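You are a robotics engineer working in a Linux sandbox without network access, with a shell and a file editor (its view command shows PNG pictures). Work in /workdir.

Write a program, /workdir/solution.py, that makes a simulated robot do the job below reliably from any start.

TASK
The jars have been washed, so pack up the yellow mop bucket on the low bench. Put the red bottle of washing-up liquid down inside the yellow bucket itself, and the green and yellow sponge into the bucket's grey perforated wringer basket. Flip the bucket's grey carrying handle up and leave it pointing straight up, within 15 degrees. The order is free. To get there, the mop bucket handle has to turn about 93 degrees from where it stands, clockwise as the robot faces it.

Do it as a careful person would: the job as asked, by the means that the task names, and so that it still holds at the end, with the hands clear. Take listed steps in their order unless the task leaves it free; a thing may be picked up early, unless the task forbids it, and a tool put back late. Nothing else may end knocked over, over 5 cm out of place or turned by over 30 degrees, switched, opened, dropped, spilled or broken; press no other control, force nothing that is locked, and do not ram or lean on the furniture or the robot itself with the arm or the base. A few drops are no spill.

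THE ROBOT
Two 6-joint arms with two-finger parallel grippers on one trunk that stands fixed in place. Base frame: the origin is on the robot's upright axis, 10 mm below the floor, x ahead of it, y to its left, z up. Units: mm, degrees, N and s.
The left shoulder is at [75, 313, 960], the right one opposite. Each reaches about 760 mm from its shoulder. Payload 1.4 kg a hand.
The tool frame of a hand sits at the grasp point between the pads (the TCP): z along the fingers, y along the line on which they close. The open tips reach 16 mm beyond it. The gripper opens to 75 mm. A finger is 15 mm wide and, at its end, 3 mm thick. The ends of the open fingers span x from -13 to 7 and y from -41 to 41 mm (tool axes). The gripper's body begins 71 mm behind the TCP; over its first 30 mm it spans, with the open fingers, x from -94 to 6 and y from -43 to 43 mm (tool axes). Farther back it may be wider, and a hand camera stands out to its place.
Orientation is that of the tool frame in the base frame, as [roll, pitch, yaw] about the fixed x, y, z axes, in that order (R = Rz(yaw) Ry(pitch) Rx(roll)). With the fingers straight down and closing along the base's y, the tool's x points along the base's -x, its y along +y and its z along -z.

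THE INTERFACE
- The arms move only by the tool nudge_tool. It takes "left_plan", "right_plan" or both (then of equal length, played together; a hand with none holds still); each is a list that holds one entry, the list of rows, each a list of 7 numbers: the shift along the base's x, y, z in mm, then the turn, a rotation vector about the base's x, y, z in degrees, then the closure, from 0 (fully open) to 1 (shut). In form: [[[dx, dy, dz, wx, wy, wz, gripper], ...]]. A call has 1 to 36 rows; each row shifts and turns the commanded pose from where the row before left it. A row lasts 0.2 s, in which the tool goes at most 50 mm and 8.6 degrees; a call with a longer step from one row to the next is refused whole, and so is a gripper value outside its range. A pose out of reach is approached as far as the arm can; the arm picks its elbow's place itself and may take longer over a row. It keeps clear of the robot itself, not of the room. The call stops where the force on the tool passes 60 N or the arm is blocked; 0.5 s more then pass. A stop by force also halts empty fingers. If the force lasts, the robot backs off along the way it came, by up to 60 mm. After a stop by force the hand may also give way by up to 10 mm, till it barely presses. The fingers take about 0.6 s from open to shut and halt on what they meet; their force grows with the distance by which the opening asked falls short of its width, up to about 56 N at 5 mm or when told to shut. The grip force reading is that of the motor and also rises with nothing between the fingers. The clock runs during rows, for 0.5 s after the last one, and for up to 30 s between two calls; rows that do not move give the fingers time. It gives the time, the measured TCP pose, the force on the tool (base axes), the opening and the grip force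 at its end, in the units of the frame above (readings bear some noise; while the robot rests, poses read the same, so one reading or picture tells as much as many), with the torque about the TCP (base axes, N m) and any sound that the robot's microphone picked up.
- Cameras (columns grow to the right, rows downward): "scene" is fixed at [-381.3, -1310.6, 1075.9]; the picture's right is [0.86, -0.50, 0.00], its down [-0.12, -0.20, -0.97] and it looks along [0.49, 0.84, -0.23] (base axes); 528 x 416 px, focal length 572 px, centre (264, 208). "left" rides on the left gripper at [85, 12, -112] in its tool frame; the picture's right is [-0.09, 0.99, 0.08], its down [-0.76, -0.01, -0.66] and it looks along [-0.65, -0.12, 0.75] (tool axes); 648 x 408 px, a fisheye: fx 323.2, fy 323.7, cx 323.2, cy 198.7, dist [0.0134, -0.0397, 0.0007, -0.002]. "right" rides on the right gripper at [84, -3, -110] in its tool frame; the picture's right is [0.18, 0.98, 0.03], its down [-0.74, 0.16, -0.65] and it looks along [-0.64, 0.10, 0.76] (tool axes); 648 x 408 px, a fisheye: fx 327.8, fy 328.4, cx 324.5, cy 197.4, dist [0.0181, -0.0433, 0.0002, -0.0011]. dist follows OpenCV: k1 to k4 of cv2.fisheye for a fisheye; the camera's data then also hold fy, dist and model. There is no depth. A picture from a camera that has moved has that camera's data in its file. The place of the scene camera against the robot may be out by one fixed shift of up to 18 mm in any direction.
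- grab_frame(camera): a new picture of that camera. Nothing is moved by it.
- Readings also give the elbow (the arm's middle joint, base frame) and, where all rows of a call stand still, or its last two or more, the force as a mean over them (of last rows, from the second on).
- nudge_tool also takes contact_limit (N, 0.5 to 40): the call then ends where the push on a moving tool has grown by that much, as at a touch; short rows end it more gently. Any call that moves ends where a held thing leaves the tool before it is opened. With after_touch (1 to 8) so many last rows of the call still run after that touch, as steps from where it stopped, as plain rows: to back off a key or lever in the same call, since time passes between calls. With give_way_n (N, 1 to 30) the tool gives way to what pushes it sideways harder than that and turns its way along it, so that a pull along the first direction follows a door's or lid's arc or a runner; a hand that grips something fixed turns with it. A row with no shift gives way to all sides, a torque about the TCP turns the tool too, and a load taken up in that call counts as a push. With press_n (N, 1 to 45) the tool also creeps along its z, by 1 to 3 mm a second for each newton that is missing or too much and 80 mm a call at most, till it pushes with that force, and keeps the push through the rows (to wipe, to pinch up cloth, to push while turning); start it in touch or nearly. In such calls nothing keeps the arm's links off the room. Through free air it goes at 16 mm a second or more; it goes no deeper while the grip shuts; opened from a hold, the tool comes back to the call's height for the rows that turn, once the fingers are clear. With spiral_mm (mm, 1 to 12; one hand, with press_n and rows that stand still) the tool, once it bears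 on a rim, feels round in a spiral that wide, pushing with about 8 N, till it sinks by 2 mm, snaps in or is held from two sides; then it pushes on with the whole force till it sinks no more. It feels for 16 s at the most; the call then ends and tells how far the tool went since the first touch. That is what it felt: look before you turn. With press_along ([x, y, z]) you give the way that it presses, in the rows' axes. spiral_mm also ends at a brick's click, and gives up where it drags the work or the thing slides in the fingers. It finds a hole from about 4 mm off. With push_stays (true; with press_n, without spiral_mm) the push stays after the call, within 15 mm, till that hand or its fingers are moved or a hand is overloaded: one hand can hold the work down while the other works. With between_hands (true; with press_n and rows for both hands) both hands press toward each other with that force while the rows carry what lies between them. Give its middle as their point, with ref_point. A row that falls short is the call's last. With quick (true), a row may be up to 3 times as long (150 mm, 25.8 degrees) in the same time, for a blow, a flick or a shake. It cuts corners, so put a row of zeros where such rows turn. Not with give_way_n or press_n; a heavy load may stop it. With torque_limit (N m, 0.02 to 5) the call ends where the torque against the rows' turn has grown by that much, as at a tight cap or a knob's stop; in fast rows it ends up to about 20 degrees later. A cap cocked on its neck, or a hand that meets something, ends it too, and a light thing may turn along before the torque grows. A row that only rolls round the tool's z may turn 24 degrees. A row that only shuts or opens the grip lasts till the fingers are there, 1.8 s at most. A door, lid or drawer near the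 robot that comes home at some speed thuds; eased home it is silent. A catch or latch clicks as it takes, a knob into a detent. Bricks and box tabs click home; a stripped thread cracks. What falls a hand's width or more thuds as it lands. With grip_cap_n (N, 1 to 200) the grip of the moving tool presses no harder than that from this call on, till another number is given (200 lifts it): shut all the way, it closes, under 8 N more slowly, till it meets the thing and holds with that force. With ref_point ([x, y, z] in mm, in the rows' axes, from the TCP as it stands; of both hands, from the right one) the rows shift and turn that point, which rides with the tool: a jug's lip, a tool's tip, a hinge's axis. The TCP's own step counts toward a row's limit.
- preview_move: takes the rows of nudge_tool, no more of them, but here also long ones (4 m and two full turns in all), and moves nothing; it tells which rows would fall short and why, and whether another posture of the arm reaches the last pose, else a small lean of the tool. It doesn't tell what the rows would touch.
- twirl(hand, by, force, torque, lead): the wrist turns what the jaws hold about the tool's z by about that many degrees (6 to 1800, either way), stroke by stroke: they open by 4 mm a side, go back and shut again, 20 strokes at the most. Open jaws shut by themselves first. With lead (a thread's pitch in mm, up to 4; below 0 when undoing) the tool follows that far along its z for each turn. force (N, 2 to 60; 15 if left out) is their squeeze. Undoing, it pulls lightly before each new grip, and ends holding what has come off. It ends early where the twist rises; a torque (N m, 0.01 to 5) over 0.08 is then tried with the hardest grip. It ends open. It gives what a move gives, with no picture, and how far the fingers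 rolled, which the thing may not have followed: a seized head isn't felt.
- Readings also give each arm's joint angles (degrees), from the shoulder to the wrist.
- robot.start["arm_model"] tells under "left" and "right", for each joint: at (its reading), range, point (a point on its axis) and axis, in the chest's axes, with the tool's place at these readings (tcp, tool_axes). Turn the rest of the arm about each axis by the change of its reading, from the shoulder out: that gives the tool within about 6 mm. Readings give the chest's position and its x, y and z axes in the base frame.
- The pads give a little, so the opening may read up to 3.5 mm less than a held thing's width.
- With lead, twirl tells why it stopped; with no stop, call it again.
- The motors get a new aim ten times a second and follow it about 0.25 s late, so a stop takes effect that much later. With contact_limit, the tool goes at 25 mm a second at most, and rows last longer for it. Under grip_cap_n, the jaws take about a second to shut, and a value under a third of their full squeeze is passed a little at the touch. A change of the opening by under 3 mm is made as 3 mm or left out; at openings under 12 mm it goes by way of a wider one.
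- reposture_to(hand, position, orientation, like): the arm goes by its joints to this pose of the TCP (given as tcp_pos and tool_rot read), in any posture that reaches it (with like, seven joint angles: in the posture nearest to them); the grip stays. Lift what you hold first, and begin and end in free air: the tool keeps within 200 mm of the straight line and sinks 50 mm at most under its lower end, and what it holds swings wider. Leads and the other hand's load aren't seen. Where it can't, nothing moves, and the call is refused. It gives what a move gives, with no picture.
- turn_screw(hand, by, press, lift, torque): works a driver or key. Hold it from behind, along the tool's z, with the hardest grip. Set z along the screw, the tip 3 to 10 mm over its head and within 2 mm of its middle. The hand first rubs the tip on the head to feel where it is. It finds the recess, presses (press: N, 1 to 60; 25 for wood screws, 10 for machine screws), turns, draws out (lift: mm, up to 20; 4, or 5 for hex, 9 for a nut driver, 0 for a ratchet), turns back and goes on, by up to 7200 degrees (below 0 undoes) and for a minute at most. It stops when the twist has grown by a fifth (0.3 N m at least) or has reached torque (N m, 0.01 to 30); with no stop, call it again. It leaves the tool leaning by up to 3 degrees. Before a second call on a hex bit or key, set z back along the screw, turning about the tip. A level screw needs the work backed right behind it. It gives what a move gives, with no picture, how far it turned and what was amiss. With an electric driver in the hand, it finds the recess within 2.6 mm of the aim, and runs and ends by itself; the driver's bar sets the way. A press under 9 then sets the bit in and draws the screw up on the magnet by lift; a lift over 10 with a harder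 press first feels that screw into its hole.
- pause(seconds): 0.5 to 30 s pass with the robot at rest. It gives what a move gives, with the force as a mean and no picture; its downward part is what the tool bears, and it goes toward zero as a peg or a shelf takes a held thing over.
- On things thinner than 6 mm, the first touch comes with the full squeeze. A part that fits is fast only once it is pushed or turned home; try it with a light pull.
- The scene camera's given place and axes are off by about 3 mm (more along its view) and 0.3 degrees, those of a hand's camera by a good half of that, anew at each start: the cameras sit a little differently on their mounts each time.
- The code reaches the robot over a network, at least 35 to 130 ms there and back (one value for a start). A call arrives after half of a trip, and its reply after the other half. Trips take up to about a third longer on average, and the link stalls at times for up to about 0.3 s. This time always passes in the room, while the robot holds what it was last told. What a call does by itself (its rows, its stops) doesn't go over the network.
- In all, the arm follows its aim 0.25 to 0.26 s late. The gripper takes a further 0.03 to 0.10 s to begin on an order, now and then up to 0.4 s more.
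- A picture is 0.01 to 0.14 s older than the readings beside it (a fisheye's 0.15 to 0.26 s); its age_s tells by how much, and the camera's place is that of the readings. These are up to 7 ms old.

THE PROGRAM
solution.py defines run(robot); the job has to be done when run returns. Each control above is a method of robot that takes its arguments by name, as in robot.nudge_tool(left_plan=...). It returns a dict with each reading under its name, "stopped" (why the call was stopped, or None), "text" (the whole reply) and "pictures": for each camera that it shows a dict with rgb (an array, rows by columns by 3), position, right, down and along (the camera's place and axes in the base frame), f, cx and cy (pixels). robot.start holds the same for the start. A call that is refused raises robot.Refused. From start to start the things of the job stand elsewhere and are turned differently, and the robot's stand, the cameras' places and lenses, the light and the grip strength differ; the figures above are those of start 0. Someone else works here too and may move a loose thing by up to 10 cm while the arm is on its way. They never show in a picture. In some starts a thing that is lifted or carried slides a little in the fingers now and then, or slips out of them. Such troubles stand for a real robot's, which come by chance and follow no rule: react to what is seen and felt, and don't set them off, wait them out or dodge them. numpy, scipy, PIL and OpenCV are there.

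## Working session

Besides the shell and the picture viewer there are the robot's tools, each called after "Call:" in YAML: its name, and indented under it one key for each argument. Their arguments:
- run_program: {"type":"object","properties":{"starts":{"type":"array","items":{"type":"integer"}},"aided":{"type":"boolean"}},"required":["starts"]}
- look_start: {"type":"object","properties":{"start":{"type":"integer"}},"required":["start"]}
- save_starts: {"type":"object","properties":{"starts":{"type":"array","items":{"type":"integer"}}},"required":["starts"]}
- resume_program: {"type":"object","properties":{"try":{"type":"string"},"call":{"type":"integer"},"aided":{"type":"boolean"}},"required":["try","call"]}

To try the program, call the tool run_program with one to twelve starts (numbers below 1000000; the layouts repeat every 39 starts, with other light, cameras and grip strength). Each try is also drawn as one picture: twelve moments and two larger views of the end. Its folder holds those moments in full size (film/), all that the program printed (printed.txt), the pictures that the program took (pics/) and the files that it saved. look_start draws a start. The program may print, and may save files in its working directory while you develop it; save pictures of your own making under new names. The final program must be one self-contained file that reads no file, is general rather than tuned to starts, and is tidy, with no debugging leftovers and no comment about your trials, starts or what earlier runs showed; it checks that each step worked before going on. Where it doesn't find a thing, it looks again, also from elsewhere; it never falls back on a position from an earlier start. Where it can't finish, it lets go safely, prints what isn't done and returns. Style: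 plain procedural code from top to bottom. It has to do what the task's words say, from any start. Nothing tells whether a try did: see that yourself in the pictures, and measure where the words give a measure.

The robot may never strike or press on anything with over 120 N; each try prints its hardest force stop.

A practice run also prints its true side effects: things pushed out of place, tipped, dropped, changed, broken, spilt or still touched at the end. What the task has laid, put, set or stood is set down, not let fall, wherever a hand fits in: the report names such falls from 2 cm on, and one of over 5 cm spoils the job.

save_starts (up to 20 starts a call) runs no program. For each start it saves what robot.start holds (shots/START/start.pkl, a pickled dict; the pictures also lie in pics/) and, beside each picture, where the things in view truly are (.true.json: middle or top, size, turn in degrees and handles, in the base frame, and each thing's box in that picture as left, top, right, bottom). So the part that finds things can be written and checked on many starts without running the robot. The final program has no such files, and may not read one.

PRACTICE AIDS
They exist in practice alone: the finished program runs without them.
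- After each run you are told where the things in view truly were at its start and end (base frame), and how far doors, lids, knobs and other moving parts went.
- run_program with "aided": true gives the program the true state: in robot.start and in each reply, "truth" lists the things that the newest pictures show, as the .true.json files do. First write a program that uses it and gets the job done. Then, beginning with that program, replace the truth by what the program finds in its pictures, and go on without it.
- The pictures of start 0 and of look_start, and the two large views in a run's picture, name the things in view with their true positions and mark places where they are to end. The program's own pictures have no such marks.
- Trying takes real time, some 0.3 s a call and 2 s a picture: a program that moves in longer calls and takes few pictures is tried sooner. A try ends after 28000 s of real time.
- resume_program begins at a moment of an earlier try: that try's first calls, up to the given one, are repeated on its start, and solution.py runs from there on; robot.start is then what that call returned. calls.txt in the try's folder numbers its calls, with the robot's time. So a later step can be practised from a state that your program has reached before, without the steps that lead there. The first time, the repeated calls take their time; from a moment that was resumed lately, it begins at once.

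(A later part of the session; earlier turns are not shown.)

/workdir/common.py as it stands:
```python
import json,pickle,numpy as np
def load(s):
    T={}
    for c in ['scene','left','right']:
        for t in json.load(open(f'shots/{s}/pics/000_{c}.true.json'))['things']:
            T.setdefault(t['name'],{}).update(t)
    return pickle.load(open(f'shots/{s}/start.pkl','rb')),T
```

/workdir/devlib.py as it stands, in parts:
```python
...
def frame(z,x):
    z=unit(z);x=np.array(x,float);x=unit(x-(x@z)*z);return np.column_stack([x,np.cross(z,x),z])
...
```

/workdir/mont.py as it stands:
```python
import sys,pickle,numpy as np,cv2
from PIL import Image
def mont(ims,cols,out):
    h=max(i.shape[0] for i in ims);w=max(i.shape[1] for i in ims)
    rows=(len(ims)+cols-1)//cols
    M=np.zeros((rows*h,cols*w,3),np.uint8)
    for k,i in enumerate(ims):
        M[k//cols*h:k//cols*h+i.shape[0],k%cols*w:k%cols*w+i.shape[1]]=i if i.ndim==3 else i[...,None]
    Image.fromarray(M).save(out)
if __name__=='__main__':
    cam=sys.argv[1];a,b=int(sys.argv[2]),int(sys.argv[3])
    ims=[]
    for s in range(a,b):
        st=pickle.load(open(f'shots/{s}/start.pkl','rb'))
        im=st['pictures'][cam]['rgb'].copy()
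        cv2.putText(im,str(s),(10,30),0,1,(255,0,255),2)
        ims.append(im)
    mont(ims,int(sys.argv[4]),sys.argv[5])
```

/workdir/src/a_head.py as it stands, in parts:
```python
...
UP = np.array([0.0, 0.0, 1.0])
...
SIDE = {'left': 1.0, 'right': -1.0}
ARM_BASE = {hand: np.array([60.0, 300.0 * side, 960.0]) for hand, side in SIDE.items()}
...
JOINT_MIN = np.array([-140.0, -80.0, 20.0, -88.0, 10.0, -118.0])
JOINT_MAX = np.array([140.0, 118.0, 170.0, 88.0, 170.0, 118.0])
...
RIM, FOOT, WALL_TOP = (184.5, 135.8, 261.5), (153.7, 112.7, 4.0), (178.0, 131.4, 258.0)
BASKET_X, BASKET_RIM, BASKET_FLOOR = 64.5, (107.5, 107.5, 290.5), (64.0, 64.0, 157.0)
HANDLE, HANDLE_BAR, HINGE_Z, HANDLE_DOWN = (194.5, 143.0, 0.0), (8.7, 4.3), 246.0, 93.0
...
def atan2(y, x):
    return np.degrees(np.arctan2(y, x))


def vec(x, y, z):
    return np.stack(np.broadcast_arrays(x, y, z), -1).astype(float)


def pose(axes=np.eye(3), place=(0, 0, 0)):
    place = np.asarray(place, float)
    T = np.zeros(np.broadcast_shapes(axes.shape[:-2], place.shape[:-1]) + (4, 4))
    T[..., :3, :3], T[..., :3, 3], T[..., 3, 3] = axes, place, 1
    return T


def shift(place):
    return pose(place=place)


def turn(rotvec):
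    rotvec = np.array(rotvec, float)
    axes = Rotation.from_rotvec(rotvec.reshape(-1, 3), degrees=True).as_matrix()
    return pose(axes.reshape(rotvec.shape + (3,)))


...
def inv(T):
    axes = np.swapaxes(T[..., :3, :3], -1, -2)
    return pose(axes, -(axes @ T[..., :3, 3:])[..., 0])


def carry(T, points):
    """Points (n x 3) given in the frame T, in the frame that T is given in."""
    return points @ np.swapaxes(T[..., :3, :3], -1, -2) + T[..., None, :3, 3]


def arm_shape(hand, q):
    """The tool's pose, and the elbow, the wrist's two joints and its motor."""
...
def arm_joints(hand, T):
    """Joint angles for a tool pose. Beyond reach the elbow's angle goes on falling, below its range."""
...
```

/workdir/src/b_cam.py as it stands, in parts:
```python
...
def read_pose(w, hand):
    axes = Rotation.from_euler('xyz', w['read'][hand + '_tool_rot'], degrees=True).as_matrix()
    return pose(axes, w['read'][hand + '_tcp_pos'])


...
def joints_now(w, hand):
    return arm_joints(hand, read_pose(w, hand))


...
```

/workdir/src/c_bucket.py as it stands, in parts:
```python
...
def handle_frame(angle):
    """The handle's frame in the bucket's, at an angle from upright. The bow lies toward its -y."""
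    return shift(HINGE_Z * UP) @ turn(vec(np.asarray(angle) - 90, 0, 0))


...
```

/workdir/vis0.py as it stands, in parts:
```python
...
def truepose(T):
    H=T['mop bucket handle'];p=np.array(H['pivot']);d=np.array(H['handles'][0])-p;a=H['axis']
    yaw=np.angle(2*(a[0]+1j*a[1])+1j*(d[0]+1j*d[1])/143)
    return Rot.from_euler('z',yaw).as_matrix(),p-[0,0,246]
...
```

Call:
resume_program:
  try: "runs/006_start18"
  call: 12
  aided: true

```text
start 18: the program ran to its end; ended at 34 s after 21 calls; force stops 0; side effects: washing up liquid on the floor; picture: runs/008_start18/film.png
truly, at the start (base frame, mm): washing-up liquid middle [450.0, 424.0, 503.0], turned 2.0 degrees; sponge middle [421.0, -188.0, 407.0]; mop bucket top [475.0, 16.0, 548.0], turned -87.0 degrees; mop bucket handle middle [379.0, 76.0, 632.0], turned to 93.0 degrees (shut 93.0, open -93.0)
truly, at the end (base frame, mm): mop bucket top [466.0, 171.0, 395.0], turned -87.0 degrees; sponge middle [421.0, -188.0, 407.0]; mop bucket top [475.0, 16.0, 548.0], turned -87.0 degrees; mop bucket handle middle [379.0, 76.0, 632.0], turned to 93.0 degrees (shut 93.0, open -93.0); jar lid middle [604.0, -450.0, 808.0], turned -51.0 degrees; mop bucket middle [471.0, 81.0, 536.0], turned -87.0 degrees
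truly, parts that move: mop bucket handle turns from 93 (shut) to -93 (open) degrees: 93 at the start, 93 to 93 on the way, 93 at the end
397.3 927. ] F [6.9, 1.7, -6.0] w 30.1 58.1
{'name': 'washing-up liquid', 'centre': [433.0, 398.0, 836.0], 'size': [78.0, 50.0, 225.0], 'yaw': 2.0, 'tilt': 4, 'foot_top_z': [720.0, 951.0]}
 t 24.1 lag [3.6 2.3 5.2] [ 0.5 -0.3 -0.3] at [434.4 373.2 926.9] F [6.1, 3.0, -5.4] w 30.1 58.0
{'name': 'washing-up liquid', 'centre': [432.0, 374.0, 835.0], 'size': [78.0, 50.0, 225.0], 'yaw': 2.0, 'tilt': 4, 'foot_top_z': [720.0, 951.0]}
 t 25.2 lag [3.6 3.4 5.1] [ 0.7 -0.3 -0.3] at [434.4 350.3 926.8] F [4.5, 0.5, -6.3] w 30.1 58.2
{'name': 'washing-up liquid', 'centre': [431.0, 351.0, 835.0], 'size': [78.0, 50.0, 225.0], 'yaw': 2.0, 'tilt': 4, 'foot_top_z': [720.0, 951.0]}
STOP stopped in row 2 (left hand): the held thing left the tool; the commanded pose is now the measured one
 t 27.0 lag [0. 0. 0.] [0. 0. 0.] at [439.7 327.9 941.2] F [0.0, -0.4, 0.4] w 0.0 44.6
{'name': 'washing-up liquid', 'centre': [-86.0, 291.0, 55.0], 'size': [78.0, 50.0, 225.0], 'yaw': -178.0, 'tilt': 107, 'foot_top_z': [-15.0, 125.0]}
 t 28.1 lag [ 1.5 -0.3  0.4] [-0.1 -0.2 -0.2] at [441.2 303.6 941.6] F [3.3, 0.4, 0.1] w 0.0 44.3
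{'name': 'washing-up liquid', 'centre': [-67.0, 287.0, 47.0], 'size': [78.0, 50.0, 225.0], 'yaw': -86.0, 'tilt': 90, 'foot_top_z': [5.0, 88.0]}
 t 29.2 lag [ 0.  -0.2  0. ] [-0.2 -0.1 -0.2] at [439.7 279.7 941.2] F [0.3, 0.5, -0.9] w 0.0 44.3
{'name': 'washing-up liquid', 'centre': [-67.0, 287.0, 47.0], 'size': [78.0, 50.0, 225.0], 'yaw': -86.0, 'tilt': 90, 'foot_top_z': [5.0, 88.0]}
 t 30.3 lag [-1.1 -0.5  1.8] [-0.2 -0.4 -0.3] at [438.6 255.4 943. ] F [-5.6, 1.4, -1.8] w 0.0 44.0
{'name': 'washing-up liquid', 'centre': [-67.0, 288.0, 46.0], 'size': [78.0, 50.0, 225.0], 'yaw': -87.0, 'tilt': 90, 'foot_top_z': [5.0, 88.0]}
 t 31.4 lag [-0.5  0.2  2.9] [-0.2 -0.3 -0.3] at [439.2 232.1 944.1] F [-4.7, 1.4, -1.3] w 0.0 44.4
{'name': 'washing-up liquid', 'centre': [-67.0, 288.0, 46.0], 'size': [78.0, 50.0, 225.0], 'yaw': -87.0, 'tilt': 90, 'foot_top_z': [5.0, 88.0]}
 t 32.5 lag [ 0.  -0.3  2.1] [-0.3 -0.3 -0.2] at [439.7 207.6 943.3] F [-5.1, 1.7, -1.3] w 0.0 44.3
{'name': 'washing-up liquid', 'centre': [-67.0, 288.0, 46.0], 'size': [78.0, 50.0, 225.0], 'yaw': -87.0, 'tilt': 90, 'foot_top_z': [5.0, 88.0]}
 t 33.6 lag [-0.4  1.1  2.4] [-0.2 -0.2 -0.2] at [439.3 185.  943.6] F [-8.4, 4.4, -2.2] w 0.0 44.7
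{'name': 'washing-up liquid', 'centre': [-67.0, 288.0, 46.0], 'size': [78.0, 50.0, 225.0], 'yaw': -87.0, 'tilt': 90, 'foot_top_z': [5.0, 88.0]}
calls 21 t 33.6 cpu 1
```

```bash
cd /workdir && cat > t2.py <<'E'
import pickle
exec(''.join(open(f'src/{f}.py').read() for f in ['a_head','b_cam']))
np.set_printoptions(precision=2,suppress=True,linewidth=200)
for run in ['006_start18','006_start4','006_start24']:
    C=pickle.load(open(f'runs/{run}/calls.pkl','rb'));L=pickle.load(open(f'runs/{run}/log.pkl','rb'))
    w=dict(read=L[0]['read']);aim={h:read_pose(w,h) for h in SIDE}
    print(run)
    for n,kw,r in C[:24]:
        if n!='nudge_tool':continue
        h='left' if 'left_plan' in kw else 'right'
        q0=arm_joints(h,aim[h])
        for row in kw[h+'_plan'][0]:
            aim[h]=pose((turn(row[3:6])@aim[h])[:3,:3],aim[h][:3,3]+row[:3])
        w['read']=r
        if r['stopped']:aim[h]=read_pose(w,h);continue
        qa=arm_joints(h,aim[h]);q=joints_now(w,h)
        J=(arm_shape(h,q+1e-3*np.eye(6))[0]-arm_shape(h,q)[0])[:,2,3]/np.radians(1e-3)/1000
        print(r['t'],h,r[h+'_width'],'dq',q-qa,'moved',np.round(qa-q0),'deg/10N',np.degrees(-J*10/[80,80,80,10,10,10]),'Fz',r[h+'_wrist_force'][2])
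E
python t2.py
```

```text
006_start18
5.5 right 75.0 dq [-0.09  0.15 -0.35  0.3   0.12 -0.17] moved [-71. -34.  12.  -2.  -0. -36.] deg/10N [-0.    1.82  2.15  3.52 -0.03  0.01] Fz 2.2
8.7 left 75.0 dq [-0.12 -0.92 -0.16  0.65 -0.06  0.17] moved [-27.  43.   6. -64.  -1. -44.] deg/10N [-0.    2.76  1.41  1.16  0.34 -0.09] Fz 3.4
10.7 left 75.0 dq [-0.04 -0.61  0.29  0.42  0.05  0.06] moved [  0.  13.  -2. -11.   0.  -0.] deg/10N [-0.    2.73  1.11  1.06  0.27 -0.07] Fz 2.8
12.8 left 75.0 dq [-0.07 -0.66  0.33  0.55 -0.08  0.06] moved [ 0.  9. -4. -5.  0. -0.] deg/10N [-0.    2.73  0.98  1.06  0.27 -0.07] Fz 3.3
14.7 left 30.1 dq [-0.12 -0.64  0.06  0.41 -0.02 -0.08] moved [0. 0. 0. 0. 0. 0.] deg/10N [-0.    2.75  1.    1.15  0.26 -0.07] Fz 1.4
16.2 left 30.1 dq [-0.08  2.84  0.6   0.41  0.04 -0.34] moved [ 0. -6.  3.  3. -0.  0.] deg/10N [-0.    2.56  0.84  0.15  0.26 -0.07] Fz -12.9
20.8 left 30.1 dq [-0.07  2.47  1.84  0.03  0.1  -0.34] moved [  0. -37. -11.  47.  -0.  -0.] deg/10N [-0.    2.64  1.75  0.1   0.26 -0.07] Fz -9.4
27.4 left 0.0 dq [-0.01 -0.71  0.28  0.81 -0.14 -0.25] moved [-13.  16.   6. -23.   0.   0.] deg/10N [-0.    2.85  1.61  1.06  0.24 -0.06] Fz 2.4
30.3 left 0.0 dq [ 0.07 -0.72 -0.12  0.98 -0.19 -0.22] moved [ -1.  24.  -5. -20.   0.   0.] deg/10N [-0.    2.91  1.19  1.13  0.24 -0.06] Fz 3.6
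35.3 left 0.0 dq [ 0.02 -0.64  0.16  0.62 -0.2  -0.26] moved [-0. 11. -7. -4.  0. -0.] deg/10N [-0.    2.91  1.07  1.13  0.24 -0.06] Fz 4.1
36.5 left 0.0 dq [ 0.01 -0.67  0.15  0.66 -0.2  -0.27] moved [0. 0. 0. 0. 0. 0.] deg/10N [-0.    2.91  1.07  1.13  0.24 -0.06] Fz 3.0
006_start4
5.8 right 74.9 dq [ 0.08  0.5  -0.48  0.48  0.37  0.16] moved [-81. -31.  16. -11.  -0. -46.] deg/10N [-0.    1.83  2.14  3.42 -0.05  0.01] Fz 1.5
8.3 left 74.9 dq [-0.09 -0.85 -0.06  0.39 -0.22 -0.2 ] moved [ 19.  21.  24. -61.   0.   3.] deg/10N [-0.    2.4   1.2   1.47 -0.03  0.01] Fz 2.9
10.2 left 74.9 dq [-0.14 -0.76  0.53  0.25  0.12 -0.06] moved [ -0.  16.  -4. -12.  -1.  -0.] deg/10N [-0.    2.39  0.83  1.37  0.01 -0.  ] Fz 5.0
12.2 left 74.9 dq [ 0.03 -0.69  0.38  0.37  0.29 -0.19] moved [ 0. 10. -5. -6. -0.  0.] deg/10N [-0.    2.39  0.67  1.37  0.01 -0.  ] Fz 3.2
13.4 left 30.0 dq [ 0.05 -0.46  0.27 -0.15  0.03 -0.07] moved [0. 0. 0. 0. 0. 0.] deg/10N [-0.    2.4   0.68  1.47  0.06 -0.02] Fz 0.5
14.9 left 30.0 dq [ 0.01  3.58  1.02  0.26 -0.03 -0.42] moved [ 0. -7.  4.  3. -0.  0.] deg/10N [-0.    2.15  0.46  0.16  0.07 -0.02] Fz -15.0
19.3 left 30.0 dq [-0.3   3.4   2.39 -0.67 -0.12 -0.41] moved [  0. -45.  -8.  52.  -0.  -0.] deg/10N [-0.    2.27  1.67  0.2   0.09 -0.02] Fz -13.8
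27.1 left 30.0 dq [ 0.06  2.56  5.4  17.43 -0.26 -0.45] moved [-42. -33.   1. -63.   0.  -0.] deg/10N [-0.    2.98  3.49 13.56  0.01 -0.01] Fz -10.7
31.2 left 30.0 dq [-0.02  3.15  5.05 11.22  0.05 -0.06] moved [ -0.  36. -25.  14.  -0.  -0.] deg/10N [-0.    3.93  3.25 11.65  0.02 -0.02] Fz -10.9
33.2 left 30.0 dq [ 0.01  3.67  4.16 13.04 -0.1  -0.07] moved [ -0.  14.   1. -15.  -0.  -0.] deg/10N [-0.    4.24  3.15 11.55  0.04 -0.03] Fz -10.3
35.5 left 30.0 dq [ 0.05 -0.05  0.04  0.01 -0.04 -0.03] moved [0. 0. 0. 0. 0. 0.] deg/10N [-0.    3.96  2.78  9.1   0.06 -0.03] Fz -7.6
006_start24
4.2 right 75.0 dq [0.12 0.73 0.36 0.41 0.19 0.21] moved [-47. -18.  -3.  -4.   0. -12.] deg/10N [-0.    1.81  2.12  3.18 -0.02  0.  ] Fz 0.6
7.3 left 75.0 dq [-0.11 -0.87 -0.04  0.38 -0.12 -0.25] moved [ 30.  21.  31. -71.  -0.  45.] deg/10N [-0.    2.76  1.44  2.25  0.01  0.01] Fz 2.4
9.2 left 75.0 dq [-0.09 -0.76  0.65  0.04  0.14 -0.13] moved [ -0.  15.  -5. -10.  -0.  -0.] deg/10N [-0.    2.76  1.13  2.1   0.02  0.  ] Fz 2.5
11.3 left 75.0 dq [-0.02 -0.91  0.93 -0.15  0.07 -0.12] moved [-0. 10. -5. -5.  0.  0.] deg/10N [-0.    2.76  1.    2.1   0.02  0.  ] Fz 2.9
12.6 left 29.9 dq [-0.07 -0.77  0.73 -0.08 -0.11 -0.07] moved [0. 0. 0. 0. 0. 0.] deg/10N [-0.    2.76  1.    2.1   0.05 -0.  ] Fz 3.5
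14.1 left 29.9 dq [ 0.07  3.5   0.76 -1.85 -0.11  0.14] moved [-0. -6.  3.  3.  0. -0.] deg/10N [-0.    2.61  0.87  1.47  0.04 -0.01] Fz -17.8
18.6 left 29.9 dq [ 0.07  3.83  3.16 -1.33 -0.02  0.43] moved [  0. -40.  -6.  47.   0.  -0.] deg/10N [-0.    2.61  1.73  0.66  0.04 -0.01] Fz -14.8
23.2 left 29.9 dq [ 0.54  2.23  4.    3.68 -2.75 -0.07] moved [-32.  26. -42.  16.  -0.  -0.] deg/10N [-0.    3.25  1.76 -0.28  0.46 -0.13] Fz -10.6
26.0 left 30.1 dq [ 0.2   2.26  3.1   6.68 -1.02 -0.75] moved [ -1.  11.   9. -20.  -0.  -0.] deg/10N [-0.    3.2   1.52 -0.79  0.15 -0.06] Fz -8.5
28.8 left 29.9 dq [-0.62 -1.42  1.63  6.48 -0.34 -0.65] moved [  1.  23. -10. -13.   0.   0.] deg/10N [-0.    3.43  1.56  0.51  0.04 -0.02] Fz 3.1
31.1 left 29.9 dq [0. 0. 0. 0. 0. 0.] moved [0. 0. 0. 0. 0. 0.] deg/10N [-0.    3.36  1.49  0.24  0.09 -0.03] Fz -1.2
```

```bash
cd /workdir && python - <<'E'
import pickle,cv2,numpy as np,glob
from mont import mont
from PIL import Image
fs=sorted(glob.glob('runs/006_start18/film/*'));print(fs)
ims=[np.array(Image.open(f).convert('RGB')) for f in fs]
print([i.shape for i in ims])
g=lambda im:(255*(im/255.)**0.55).astype(np.uint8)
mont([cv2.resize(g(ims[k]),None,fx=1.8,fy=1.8,interpolation=cv2.INTER_CUBIC) for k in (2,3,4,11)],2,'v/a.png')
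E
```

```text
['runs/006_start18/film/00_0s.png', 'runs/006_start18/film/01_6s.png', 'runs/006_start18/film/02_16s.png', 'runs/006_start18/film/03_21s.png', 'runs/006_start18/film/04_25s.png', 'runs/006_start18/film/05_36s.png', 'runs/006_start18/film/06_42s.png', 'runs/006_start18/film/07_58s.png', 'runs/006_start18/film/08_63s.png', 'runs/006_start18/film/09_71s.png', 'runs/006_start18/film/10_72s.png', 'runs/006_start18/film/11_77s.png']
[(400, 640, 3), (400, 640, 3), (400, 640, 3), (400, 640, 3), (400, 640, 3), (400, 640, 3), (400, 640, 3), (400, 640, 3), (400, 640, 3), (400, 640, 3), (400, 640, 3), (400, 640, 3)]
```

View /workdir/v/a.png

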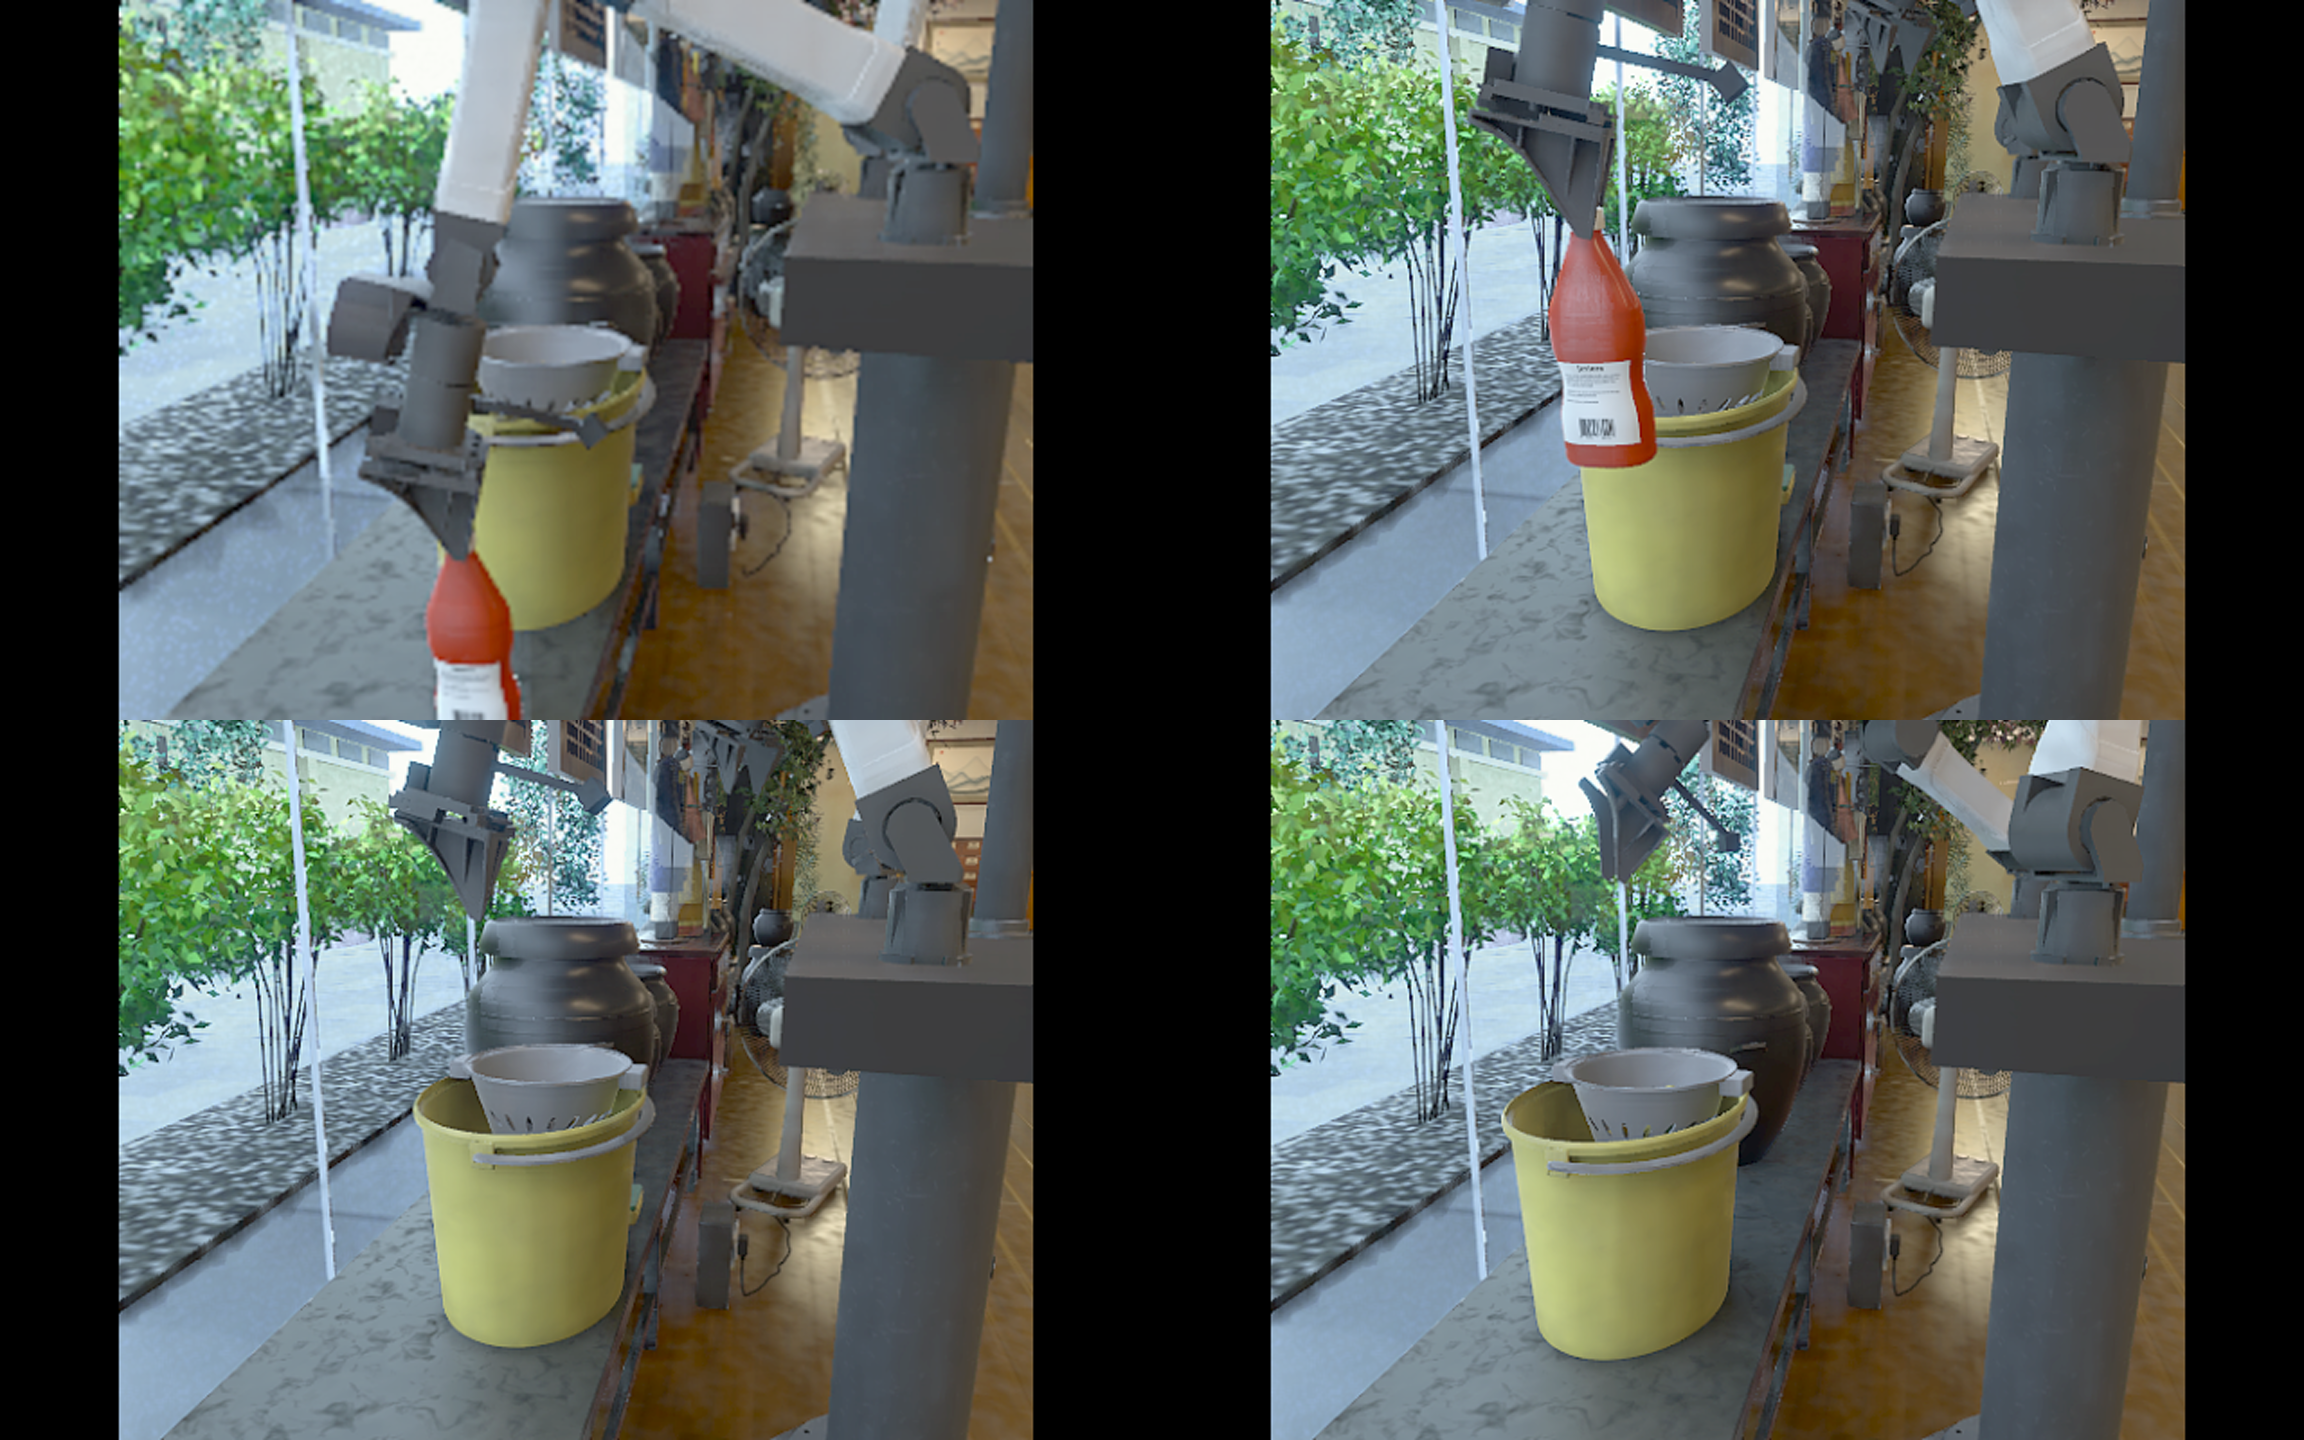

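```bash
cd /workdir && cat > src/e_room.py <<'E'


# ---------------------------------------------------------------- room to move

def box_gap(*beyond):
    """The signed distance to a box, from how far a point lies beyond it along each axis."""
    beyond = np.array(np.broadcast_arrays(*beyond))
    return np.sqrt((np.maximum(beyond, 0) ** 2).sum(0)) + np.minimum(beyond.max(0), 0)


def ellipse_gap(x, y, a, b):
    k = np.hypot(x / a, y / b) + 1e-9
    return k * (k - 1) / (np.hypot(x / a ** 2, y / b ** 2) + 1e-11)


def bucket_gap(points):
    """The distance from points in the bucket's frame to the bucket with its basket."""
    x, y, z = np.moveaxis(points, -1, 0)
    wall = ellipse_gap(x, y, *WALL_TOP[:2]) + 0.075 * np.maximum(WALL_TOP[2] - z, 0)
    r = np.hypot(x - BASKET_X, y)
    up_basket = np.clip(0.31 * (r - 63) + 0.95 * (z - 156), 0, 139)
    return np.min([box_gap(abs(wall) - 2, z - 270), box_gap(abs(wall - 4) - 6, abs(z - 262) - 8), box_gap(wall, z - 4),
                   np.hypot(r - 63 - 0.31 * up_basket, z - 156 - 0.95 * up_basket) - 2,
                   box_gap(r - 63, abs(z - 155) - 2), box_gap(abs(r - 108) - 4, abs(z - 287) - 4),
                   box_gap(abs(r - 118) - 13, np.minimum(abs(x - BASKET_X), abs(y) + 99 * (x < 0)) - 25, abs(z - 276) - 14),
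                   box_gap(abs(abs(x) - 190) - 12, abs(y) - 16, abs(z - 250) - 20)], axis=0)


def handle_gap(points):
    """The distance from points in the handle's frame to the handle."""
    x, y, z = np.moveaxis(points, -1, 0)
    return box_gap(abs(ellipse_gap(x, y, *HANDLE[:2])) - HANDLE_BAR[0], y - 8, abs(z) - HANDLE_BAR[1])


def hand_balls(width):
    """The gripper as balls (x, y, z, radius) in the tool's frame. The first 12 are its fingertips."""
    tip = [(4, 2, 13, 2), (-6, 2, 14, 2), (4, 3, 2, 3), (-13, 3, 1, 3), (3, 5, -10, 4), (-19, 4, -11, 4)]
    finger = [(1, 7, -24, 6), (-28, 5, -26, 5), (0, 10, -39, 8), (-42, 6, -42, 6), (-2, 12, -57, 10), (-25, 12, -58, 10),
              (-48, 11, -58, 10), (-68, 9, -58, 8), (-88, 6, -62, 6)]
    fingers = (np.array(tip + finger)[:, None] + [0, width / 2, 0, 0]) * [[1, 1, 1, 1], [1, -1, 1, 1]]
    body = [(x, y, -81, 12) for x in (-6, -27, -48, -69) for y in (-36, -12, 12, 36) if abs(y) > 12 or x in (-6, -69)]
    motor = [(-44, 0, z, 32) for z in (-112, -142, -172)]
    camera = [(x, 0, -128 + x / 12, 7) for x in (0, 20, 40, 60)] + [(88, 0, -118, 22)]
    return np.vstack([fingers.reshape(-1, 4), body, motor, camera])


def arm_balls(hand, q, width):
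    """Centres and radii of balls that fill the gripper, the wrist and the forearm."""
    tool, (elbow, pitch, yaw, motor) = arm_shape(hand, q)
    balls = hand_balls(width)
    links = [motor, (yaw + pitch) / 2] + [pitch + s * (elbow - pitch) for s in (0, 0.15, 0.3, 0.5, 0.7)]
    return np.concatenate([carry(tool, balls[:, :3]), np.stack(links, -2)], -2), np.r_[balls[:, 3], [38] * len(links)]


def optimise(cost, low, high, rounds=60, size=120):
    """Differential evolution within bounds. `cost` takes all candidates at once."""
    random = np.random.default_rng(0)
    crowd = random.uniform(low, high, (8 * size, len(low)))
    costs = cost(crowd)
    crowd, costs = crowd[np.argsort(costs)[:size]], np.sort(costs)[:size]
    for _ in range(rounds):
        leaders = crowd[random.choice(np.argsort(costs)[:size // 6], size)]
        step = leaders - crowd + random.permutation(crowd) - random.permutation(crowd)
        trial = np.clip(crowd + random.uniform(0.3, 0.9, (size, 1)) * step * (random.random(crowd.shape) < 0.9), low, high)
        trial_costs = cost(trial)
        better = trial_costs < costs
        crowd[better], costs[better] = trial[better], trial_costs[better]
    return crowd[costs.argmin()], costs.min()
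E
cat > t3.py <<'E'
import time,sys
from common import *
exec(''.join(open(f'src/{f}.py').read() for f in ['a_head','b_cam','c_bucket','e_room']))
from vis0 import truepose
np.set_printoptions(precision=0,suppress=True,linewidth=200)
X=np.array([1.,0,0]);Y=np.array([0,1.,0])
DOWN=np.diag([-1.,1,-1,1])
def gap(hand,T,B,width):
    q=arm_joints(hand,T);sp=np.minimum(q-JOINT_MIN,JOINT_MAX-q).min(-1)
    P,r=arm_balls(hand,q,width)
    P=P+(T-arm_shape(hand,q)[0])[...,None,:3,3]
    P=carry(inv(B),P)
    return (np.minimum(np.minimum(bucket_gap(P),handle_gap(carry(inv(handle_frame(93.)),P))),P[...,2]+8)-r).min(-1),sp,q
SP=vec(*np.meshgrid([-42,0,42],[-27,27],[-12,12])).reshape(-1,3)
def one(s):
    st,T=load(s);Rb,pb=truepose(T);B=pose(Rb,pb);out=f'{s} yaw {atan2(Rb[1,0],Rb[0,0]):.0f} '
    for h in ['right','left']:
        c=carry(B,np.array([[BASKET_X,0,157]]))[0];az=atan2(*(c-ARM_BASE[h])[[1,0]])
        def parts(p):
            G=shift(vec(p[:,0],0,2))@turn(vec(0,-p[:,1],0))@DOWN
            P=shift(c+p[:,2:5])@turn(az*UP)@turn(vec(p[:,5],-p[:,6],0))@turn(vec(0,0,p[:,7]))@DOWN
            S=P@inv(G)
            g,sp,q=gap(h,P,B,66)
            gs=bucket_gap(carry(inv(B)@S,SP)).min(-1)-3
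            return S[:,2,3]-c[2]-15,g,sp,gs,q
        def cost(p):
            f,g,sp,gs,q=parts(p)
            return f+5*np.maximum(0,6-g)+5*np.maximum(0,1-sp)+3*np.maximum(0,-gs)
        p,cc=optimise(cost,[-32,5,-60,-60,10,-50,-10,-118],[32,40,60,60,130,50,75,118],120)
        f,g,sp,gs,q=parts(p[None])
        out+=f'| {h} R {np.hypot(*(c-ARM_BASE[h])[:2]):.0f} fall {f[0]:.0f} g {g[0]:.0f} sp {sp[0]:.0f} {p if h=="right" else ""}'
    h='left';c=carry(B,np.array([[-100,0,0]]))[0];az=atan2(*(c-ARM_BASE[h])[[1,0]])
    ZS=np.array([0,30,60,100,280.])
    def parts(p):
        foot=carry(B,vec(p[:,0],p[:,1],4))
        P=shift(foot+203*UP)@turn(vec(0,0,az+p[:,2]))@turn(vec(0,-p[:,3],0))@DOWN
        g,sp,q=gap(h,shift(ZS[:,None]*UP)[:,None]@P,B,45)
        wall=-ellipse_gap(p[:,0],p[:,1],155,112)-39;bk=np.hypot(p[:,0]-BASKET_X,p[:,1])-112-39
        return g.min(0),sp.min(0),np.minimum(wall+8,bk)
    def cost(p):
        g,sp,b=parts(p);return -np.minimum(g,b)+5*np.maximum(0,1-sp)
    p,cc=optimise(cost,[-130,-70,-130,-50],[-60,70,130,60]);g,sp,b=parts(p[None])
    return out+f'| bottle R {np.hypot(*(c-ARM_BASE[h])[:2]):.0f} g {g[0]:.0f} b {b[0]:.0f} sp {sp[0]:.0f} {p}'
from multiprocessing import Pool
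for o in Pool(2).map(one,range(39)):print(o)
E
export OMP_NUM_THREADS=1 OPENBLAS_NUM_THREADS=1; time python t3.py
```

```text
0 yaw 164 | right R 633 fall -23 g -3 sp 1 [-32.  37. -60. -44.  10.  -2.  71. 118.]| left R 562 fall 2 g 7 sp 8 | bottle R 725 g -18 b -11 sp -3 [-60. -65.   6.  60.]
1 yaw -178 | right R 556 fall -1 g 6 sp 1 [-32.  40. -34. -28.  31.   0.  10.   3.]| left R 524 fall -2 g 8 sp 13 | bottle R 668 g -7 b -4 sp 23 [-70. -59.  26.  47.]
2 yaw 1 | right R 696 fall -34 g -5 sp 1 [-32.  39. -55. -60.  10. -15.  32. 118.]| left R 593 fall 7 g 6 sp 1 | bottle R 441 g 15 b 18 sp 49 [-106.   -0.   26.   30.]
3 yaw -165 | right R 543 fall -2 g 6 sp 12 [-32.  39. -13. -42.  31.   5.   8.  31.]| left R 461 fall -5 g 6 sp 12 | bottle R 589 g 13 b 13 sp 1 [-105.  -22.   33.   29.]
4 yaw 170 | right R 538 fall -2 g 6 sp 20 [-32.  39. -38. -22.  31.  -2.   9. -12.]| left R 471 fall -5 g 6 sp 14 | bottle R 628 g 6 b 6 sp 1 [-109.  -28.   17.   41.]
5 yaw -178 | right R 707 fall -35 g -5 sp 5 [ 32.  10. -60. -60.  10. -12.  75.  -4.]| left R 451 fall -5 g 6 sp 30 | bottle R 614 g 10 b 10 sp 1 [-113.  -10.   10.   39.]
6 yaw 2 | right R 722 fall 42 g 6 sp 1 [-32.  40. -60. -60.  75.   1.  30.  91.]| left R 525 fall -2 g 6 sp 15 | bottle R 366 g 15 b 18 sp 38 [-106.   -0.   18.   30.]
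7 yaw 24 | right R 673 fall 25 g 6 sp 1 [ 32.   5. -15. -13.  63.  -0.  46.  -1.]| left R 512 fall -2 g 6 sp 26 | bottle R 399 g 15 b 18 sp 50 [-106.    0.   55.   30.]
8 yaw -8 | right R 572 fall -20 g -0 sp 21 [ 32.   5.  11.   1.  14. -16.  37. -23.]| left R 603 fall -20 g -0 sp 17 | bottle R 461 g 15 b 18 sp 45 [-106.   -0.   35.   30.]
9 yaw 6 | right R 650 fall 20 g 6 sp 1 [ 32.   5. -25. -17.  53.  -0.  37.  -1.]| left R 584 fall 3 g 6 sp 1 | bottle R 448 g 15 b 18 sp 47 [-106.    0.   40.   30.]
10 yaw -169 | right R 615 fall 18 g 6 sp 2 [ 23.   5. -14. -31.  43.   4.  26.  15.]| left R 456 fall -5 g 6 sp 18 | bottle R 603 g 11 b 11 sp 1 [-112.   -6.   25.   36.]
11 yaw -123 | right R 691 fall -28 g -6 sp 1 [ -32.   40.  -41.  -58.   10.   13.   56. -111.]| left R 276 fall -5 g 6 sp 45 | bottle R 402 g 18 b 18 sp 49 [-105.   -2.   33.   22.]
12 yaw 179 | right R 575 fall 10 g 6 sp 2 [-32.  28. -33. -32.  35.   0.  14.   0.]| left R 466 fall -5 g 6 sp 19 | bottle R 619 g 9 b 9 sp 1 [-113.  -13.   18.   40.]
13 yaw 3 | right R 651 fall 20 g 6 sp 1 [ 32.   5. -27. -15.  53.  -2.  36.  -5.]| left R 572 fall -18 g -0 sp 26 | bottle R 431 g 15 b 18 sp 50 [-106.   -0.   36.   30.]
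14 yaw -175 | right R 538 fall -2 g 6 sp 22 [-32.  39. -36. -24.  31.  -1.   9.  -6.]| left R 500 fall -5 g 6 sp 20 | bottle R 639 g 2 b 2 sp 1 [-105.  -40.   29.   41.]
15 yaw -9 | right R 589 fall -21 g -0 sp 20 [32.  6. 13.  8. 14.  0. 42.  1.]| left R 641 fall 18 g 6 sp 1 | bottle R 496 g 15 b 18 sp 43 [-106.    0.   33.   30.]
16 yaw -169 | right R 526 fall -2 g 6 sp 26 [-32.  38. -32. -30.  31.  -0.   9.  -2.]| left R 439 fall -5 g 6 sp 28 | bottle R 571 g 17 b 17 sp 1 [-104.  -17.   30.   24.]
17 yaw -172 | right R 621 fall -28 g -4 sp 1 [ -32.   28.  -60.  -57.   10.   30.   63. -108.]| left R 487 fall -5 g 7 sp 8 | bottle R 636 g 4 b 4 sp 1 [-105.  -38.   26.   41.]
18 yaw -87 | right R 521 fall -2 g 6 sp 22 [-32.  35. -24. -34.  31.   1.   6.  13.]| left R 502 fall -5 g 6 sp 10 | bottle R 423 g 18 b 18 sp 8 [-104.    7.  106.   22.]
19 yaw -6 | right R 657 fall 24 g 6 sp 4 [ 31.   5. -28.  -2.  58.  -4.  40. -13.]| left R 631 fall 17 g 6 sp 1 | bottle R 479 g 15 b 18 sp 45 [-106.   -0.   26.   30.]
20 yaw -12 | right R 641 fall 19 g 6 sp 1 [ 32.   5. -31.  -8.  51.  -4.  34.  -9.]| left R 654 fall 21 g 6 sp 1 | bottle R 500 g 15 b 18 sp 42 [-106.    0.   23.   30.]
21 yaw -16 | right R 677 fall 35 g 6 sp 13 [ 32.   5. -16.  14.  75. -10.  55. -24.]| left R 546 fall -2 g 6 sp 14 | bottle R 382 g 15 b 18 sp 41 [-106.    0.    2.   30.]
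22 yaw 0 | right R 730 fall 42 g 6 sp 1 [-32.  40. -60. -60.  76.   6.  30. 101.]| left R 627 fall 16 g 6 sp 1 | bottle R 472 g 15 b 18 sp 47 [-106.    0.   23.   30.]
23 yaw 1 | right R 616 fall -20 g -0 sp 15 [32.  6. -6. -4. 15. -6. 41. -8.]| left R 634 fall 18 g 6 sp 1 | bottle R 501 g 15 b 18 sp 40 [-106.   -0.   41.   30.]
24 yaw -3 | right R 544 fall -1 g 6 sp 8 [-32.  40. -42.   6.  31.  -5.   9. -31.]| left R 639 fall 19 g 6 sp 1 | bottle R 512 g 15 b 18 sp 37 [-106.    0.   45.   30.]
25 yaw -165 | right R 586 fall 4 g 7 sp 3 [ -32.   40.  -20.   38.   43.    5.   20. -102.]| left R 452 fall -6 g 6 sp 30 | bottle R 589 g 13 b 13 sp 1 [-106.  -20.   34.   30.]
26 yaw -4 | right R 665 fall 26 g 6 sp 2 [ 30.   6. -27.   1.  61.  -5.  43. -18.]| left R 534 fall -2 g 6 sp 10 | bottle R 377 g 15 b 18 sp 41 [-106.    0.   21.   30.]
27 yaw -99 | right R 530 fall -2 g 6 sp 13 [-32.  35. -37. -22.  31.   0.   6.   5.]| left R 590 fall 7 g 6 sp 2 | bottle R 533 g 15 b 18 sp 3 [-106.   -2.  -75.   30.]
28 yaw -88 | right R 571 fall -35 g -3 sp 3 [ -32.   40.  -57.  -60.   10.   49.   43. -116.]| left R 589 fall 7 g 7 sp 4 | bottle R 513 g 15 b 18 sp 19 [-106.    0.  -70.   30.]
29 yaw -160 | right R 500 fall -1 g 6 sp 29 [-32.  35. -40.  14.  32.  -4.   3. -53.]| left R 548 fall -2 g 6 sp 12 | bottle R 649 g 0 b 5 sp 1 [-91. -21. -35.  48.]
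30 yaw -151 | right R 515 fall -5 g 6 sp 14 [-31.  40.  31. -29.  36. -15.   5. 108.]| left R 575 fall 6 g 6 sp 1 | bottle R 656 g 0 b 5 sp 1 [-90. -21. -28.  48.]
31 yaw 9 | right R 685 fall -30 g -4 sp 20 [ 31.   5. -57. -59.  10. -18.  58.  -2.]| left R 582 fall 12 g 7 sp 20 | bottle R 444 g 15 b 18 sp 50 [-106.    0.   39.   30.]
32 yaw -8 | right R 674 fall -22 g -5 sp 12 [  31.    5.  -59.  -31.   11.  -48.   37. -101.]| left R 640 fall 18 g 6 sp 1 | bottle R 485 g 15 b 18 sp 46 [-106.    0.   22.   30.]
33 yaw -86 | right R 647 fall -22 g -4 sp 1 [ -32.   22.  -58.  -60.   10.    1.   74. -118.]| left R 619 fall -21 g -0 sp 8 | bottle R 555 g 14 b 14 sp 11 [-101.   -6.  -63.   34.]
34 yaw 74 | right R 673 fall -35 g -4 sp 2 [ -32.   40.  -59.  -38.   10.   27.   33. -118.]| left R 537 fall -1 g 8 sp 17 | bottle R 567 g 13 b 15 sp 1 [-108.   12.   34.   24.]
35 yaw 89 | right R 661 fall 23 g 6 sp 1 [ 32.   5.  -5. -27.  58.   7.  41.  19.]| left R 522 fall -1 g 6 sp 29 | bottle R 593 g 10 b 16 sp 1 [-102.   15.   37.   31.]
36 yaw -158 | right R 522 fall -2 g 6 sp 21 [-32.  36. -23. -37.  31.   2.   6.  18.]| left R 483 fall -5 g 6 sp 14 | bottle R 592 g 11 b 11 sp 1 [-108.  -20.   41.   32.]
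37 yaw -80 | right R 640 fall 20 g 6 sp 11 [ 32.   5. -31.  -7.  53.   2.  36.  -5.]| left R 630 fall 19 g 6 sp 2 | bottle R 547 g 15 b 18 sp 1 [-106.   -0.  -66.   30.]
38 yaw 12 | right R 668 fall 25 g 6 sp 1 [ 32.   5. -18. -11.  62.  -1.  45.  -0.]| left R 628 fall 17 g 6 sp 1 | bottle R 504 g 15 b 18 sp 38 [-106.   -0.   47.   30.]
real	0m27.253s
user	0m47.944s
sys	0m0.728s
```

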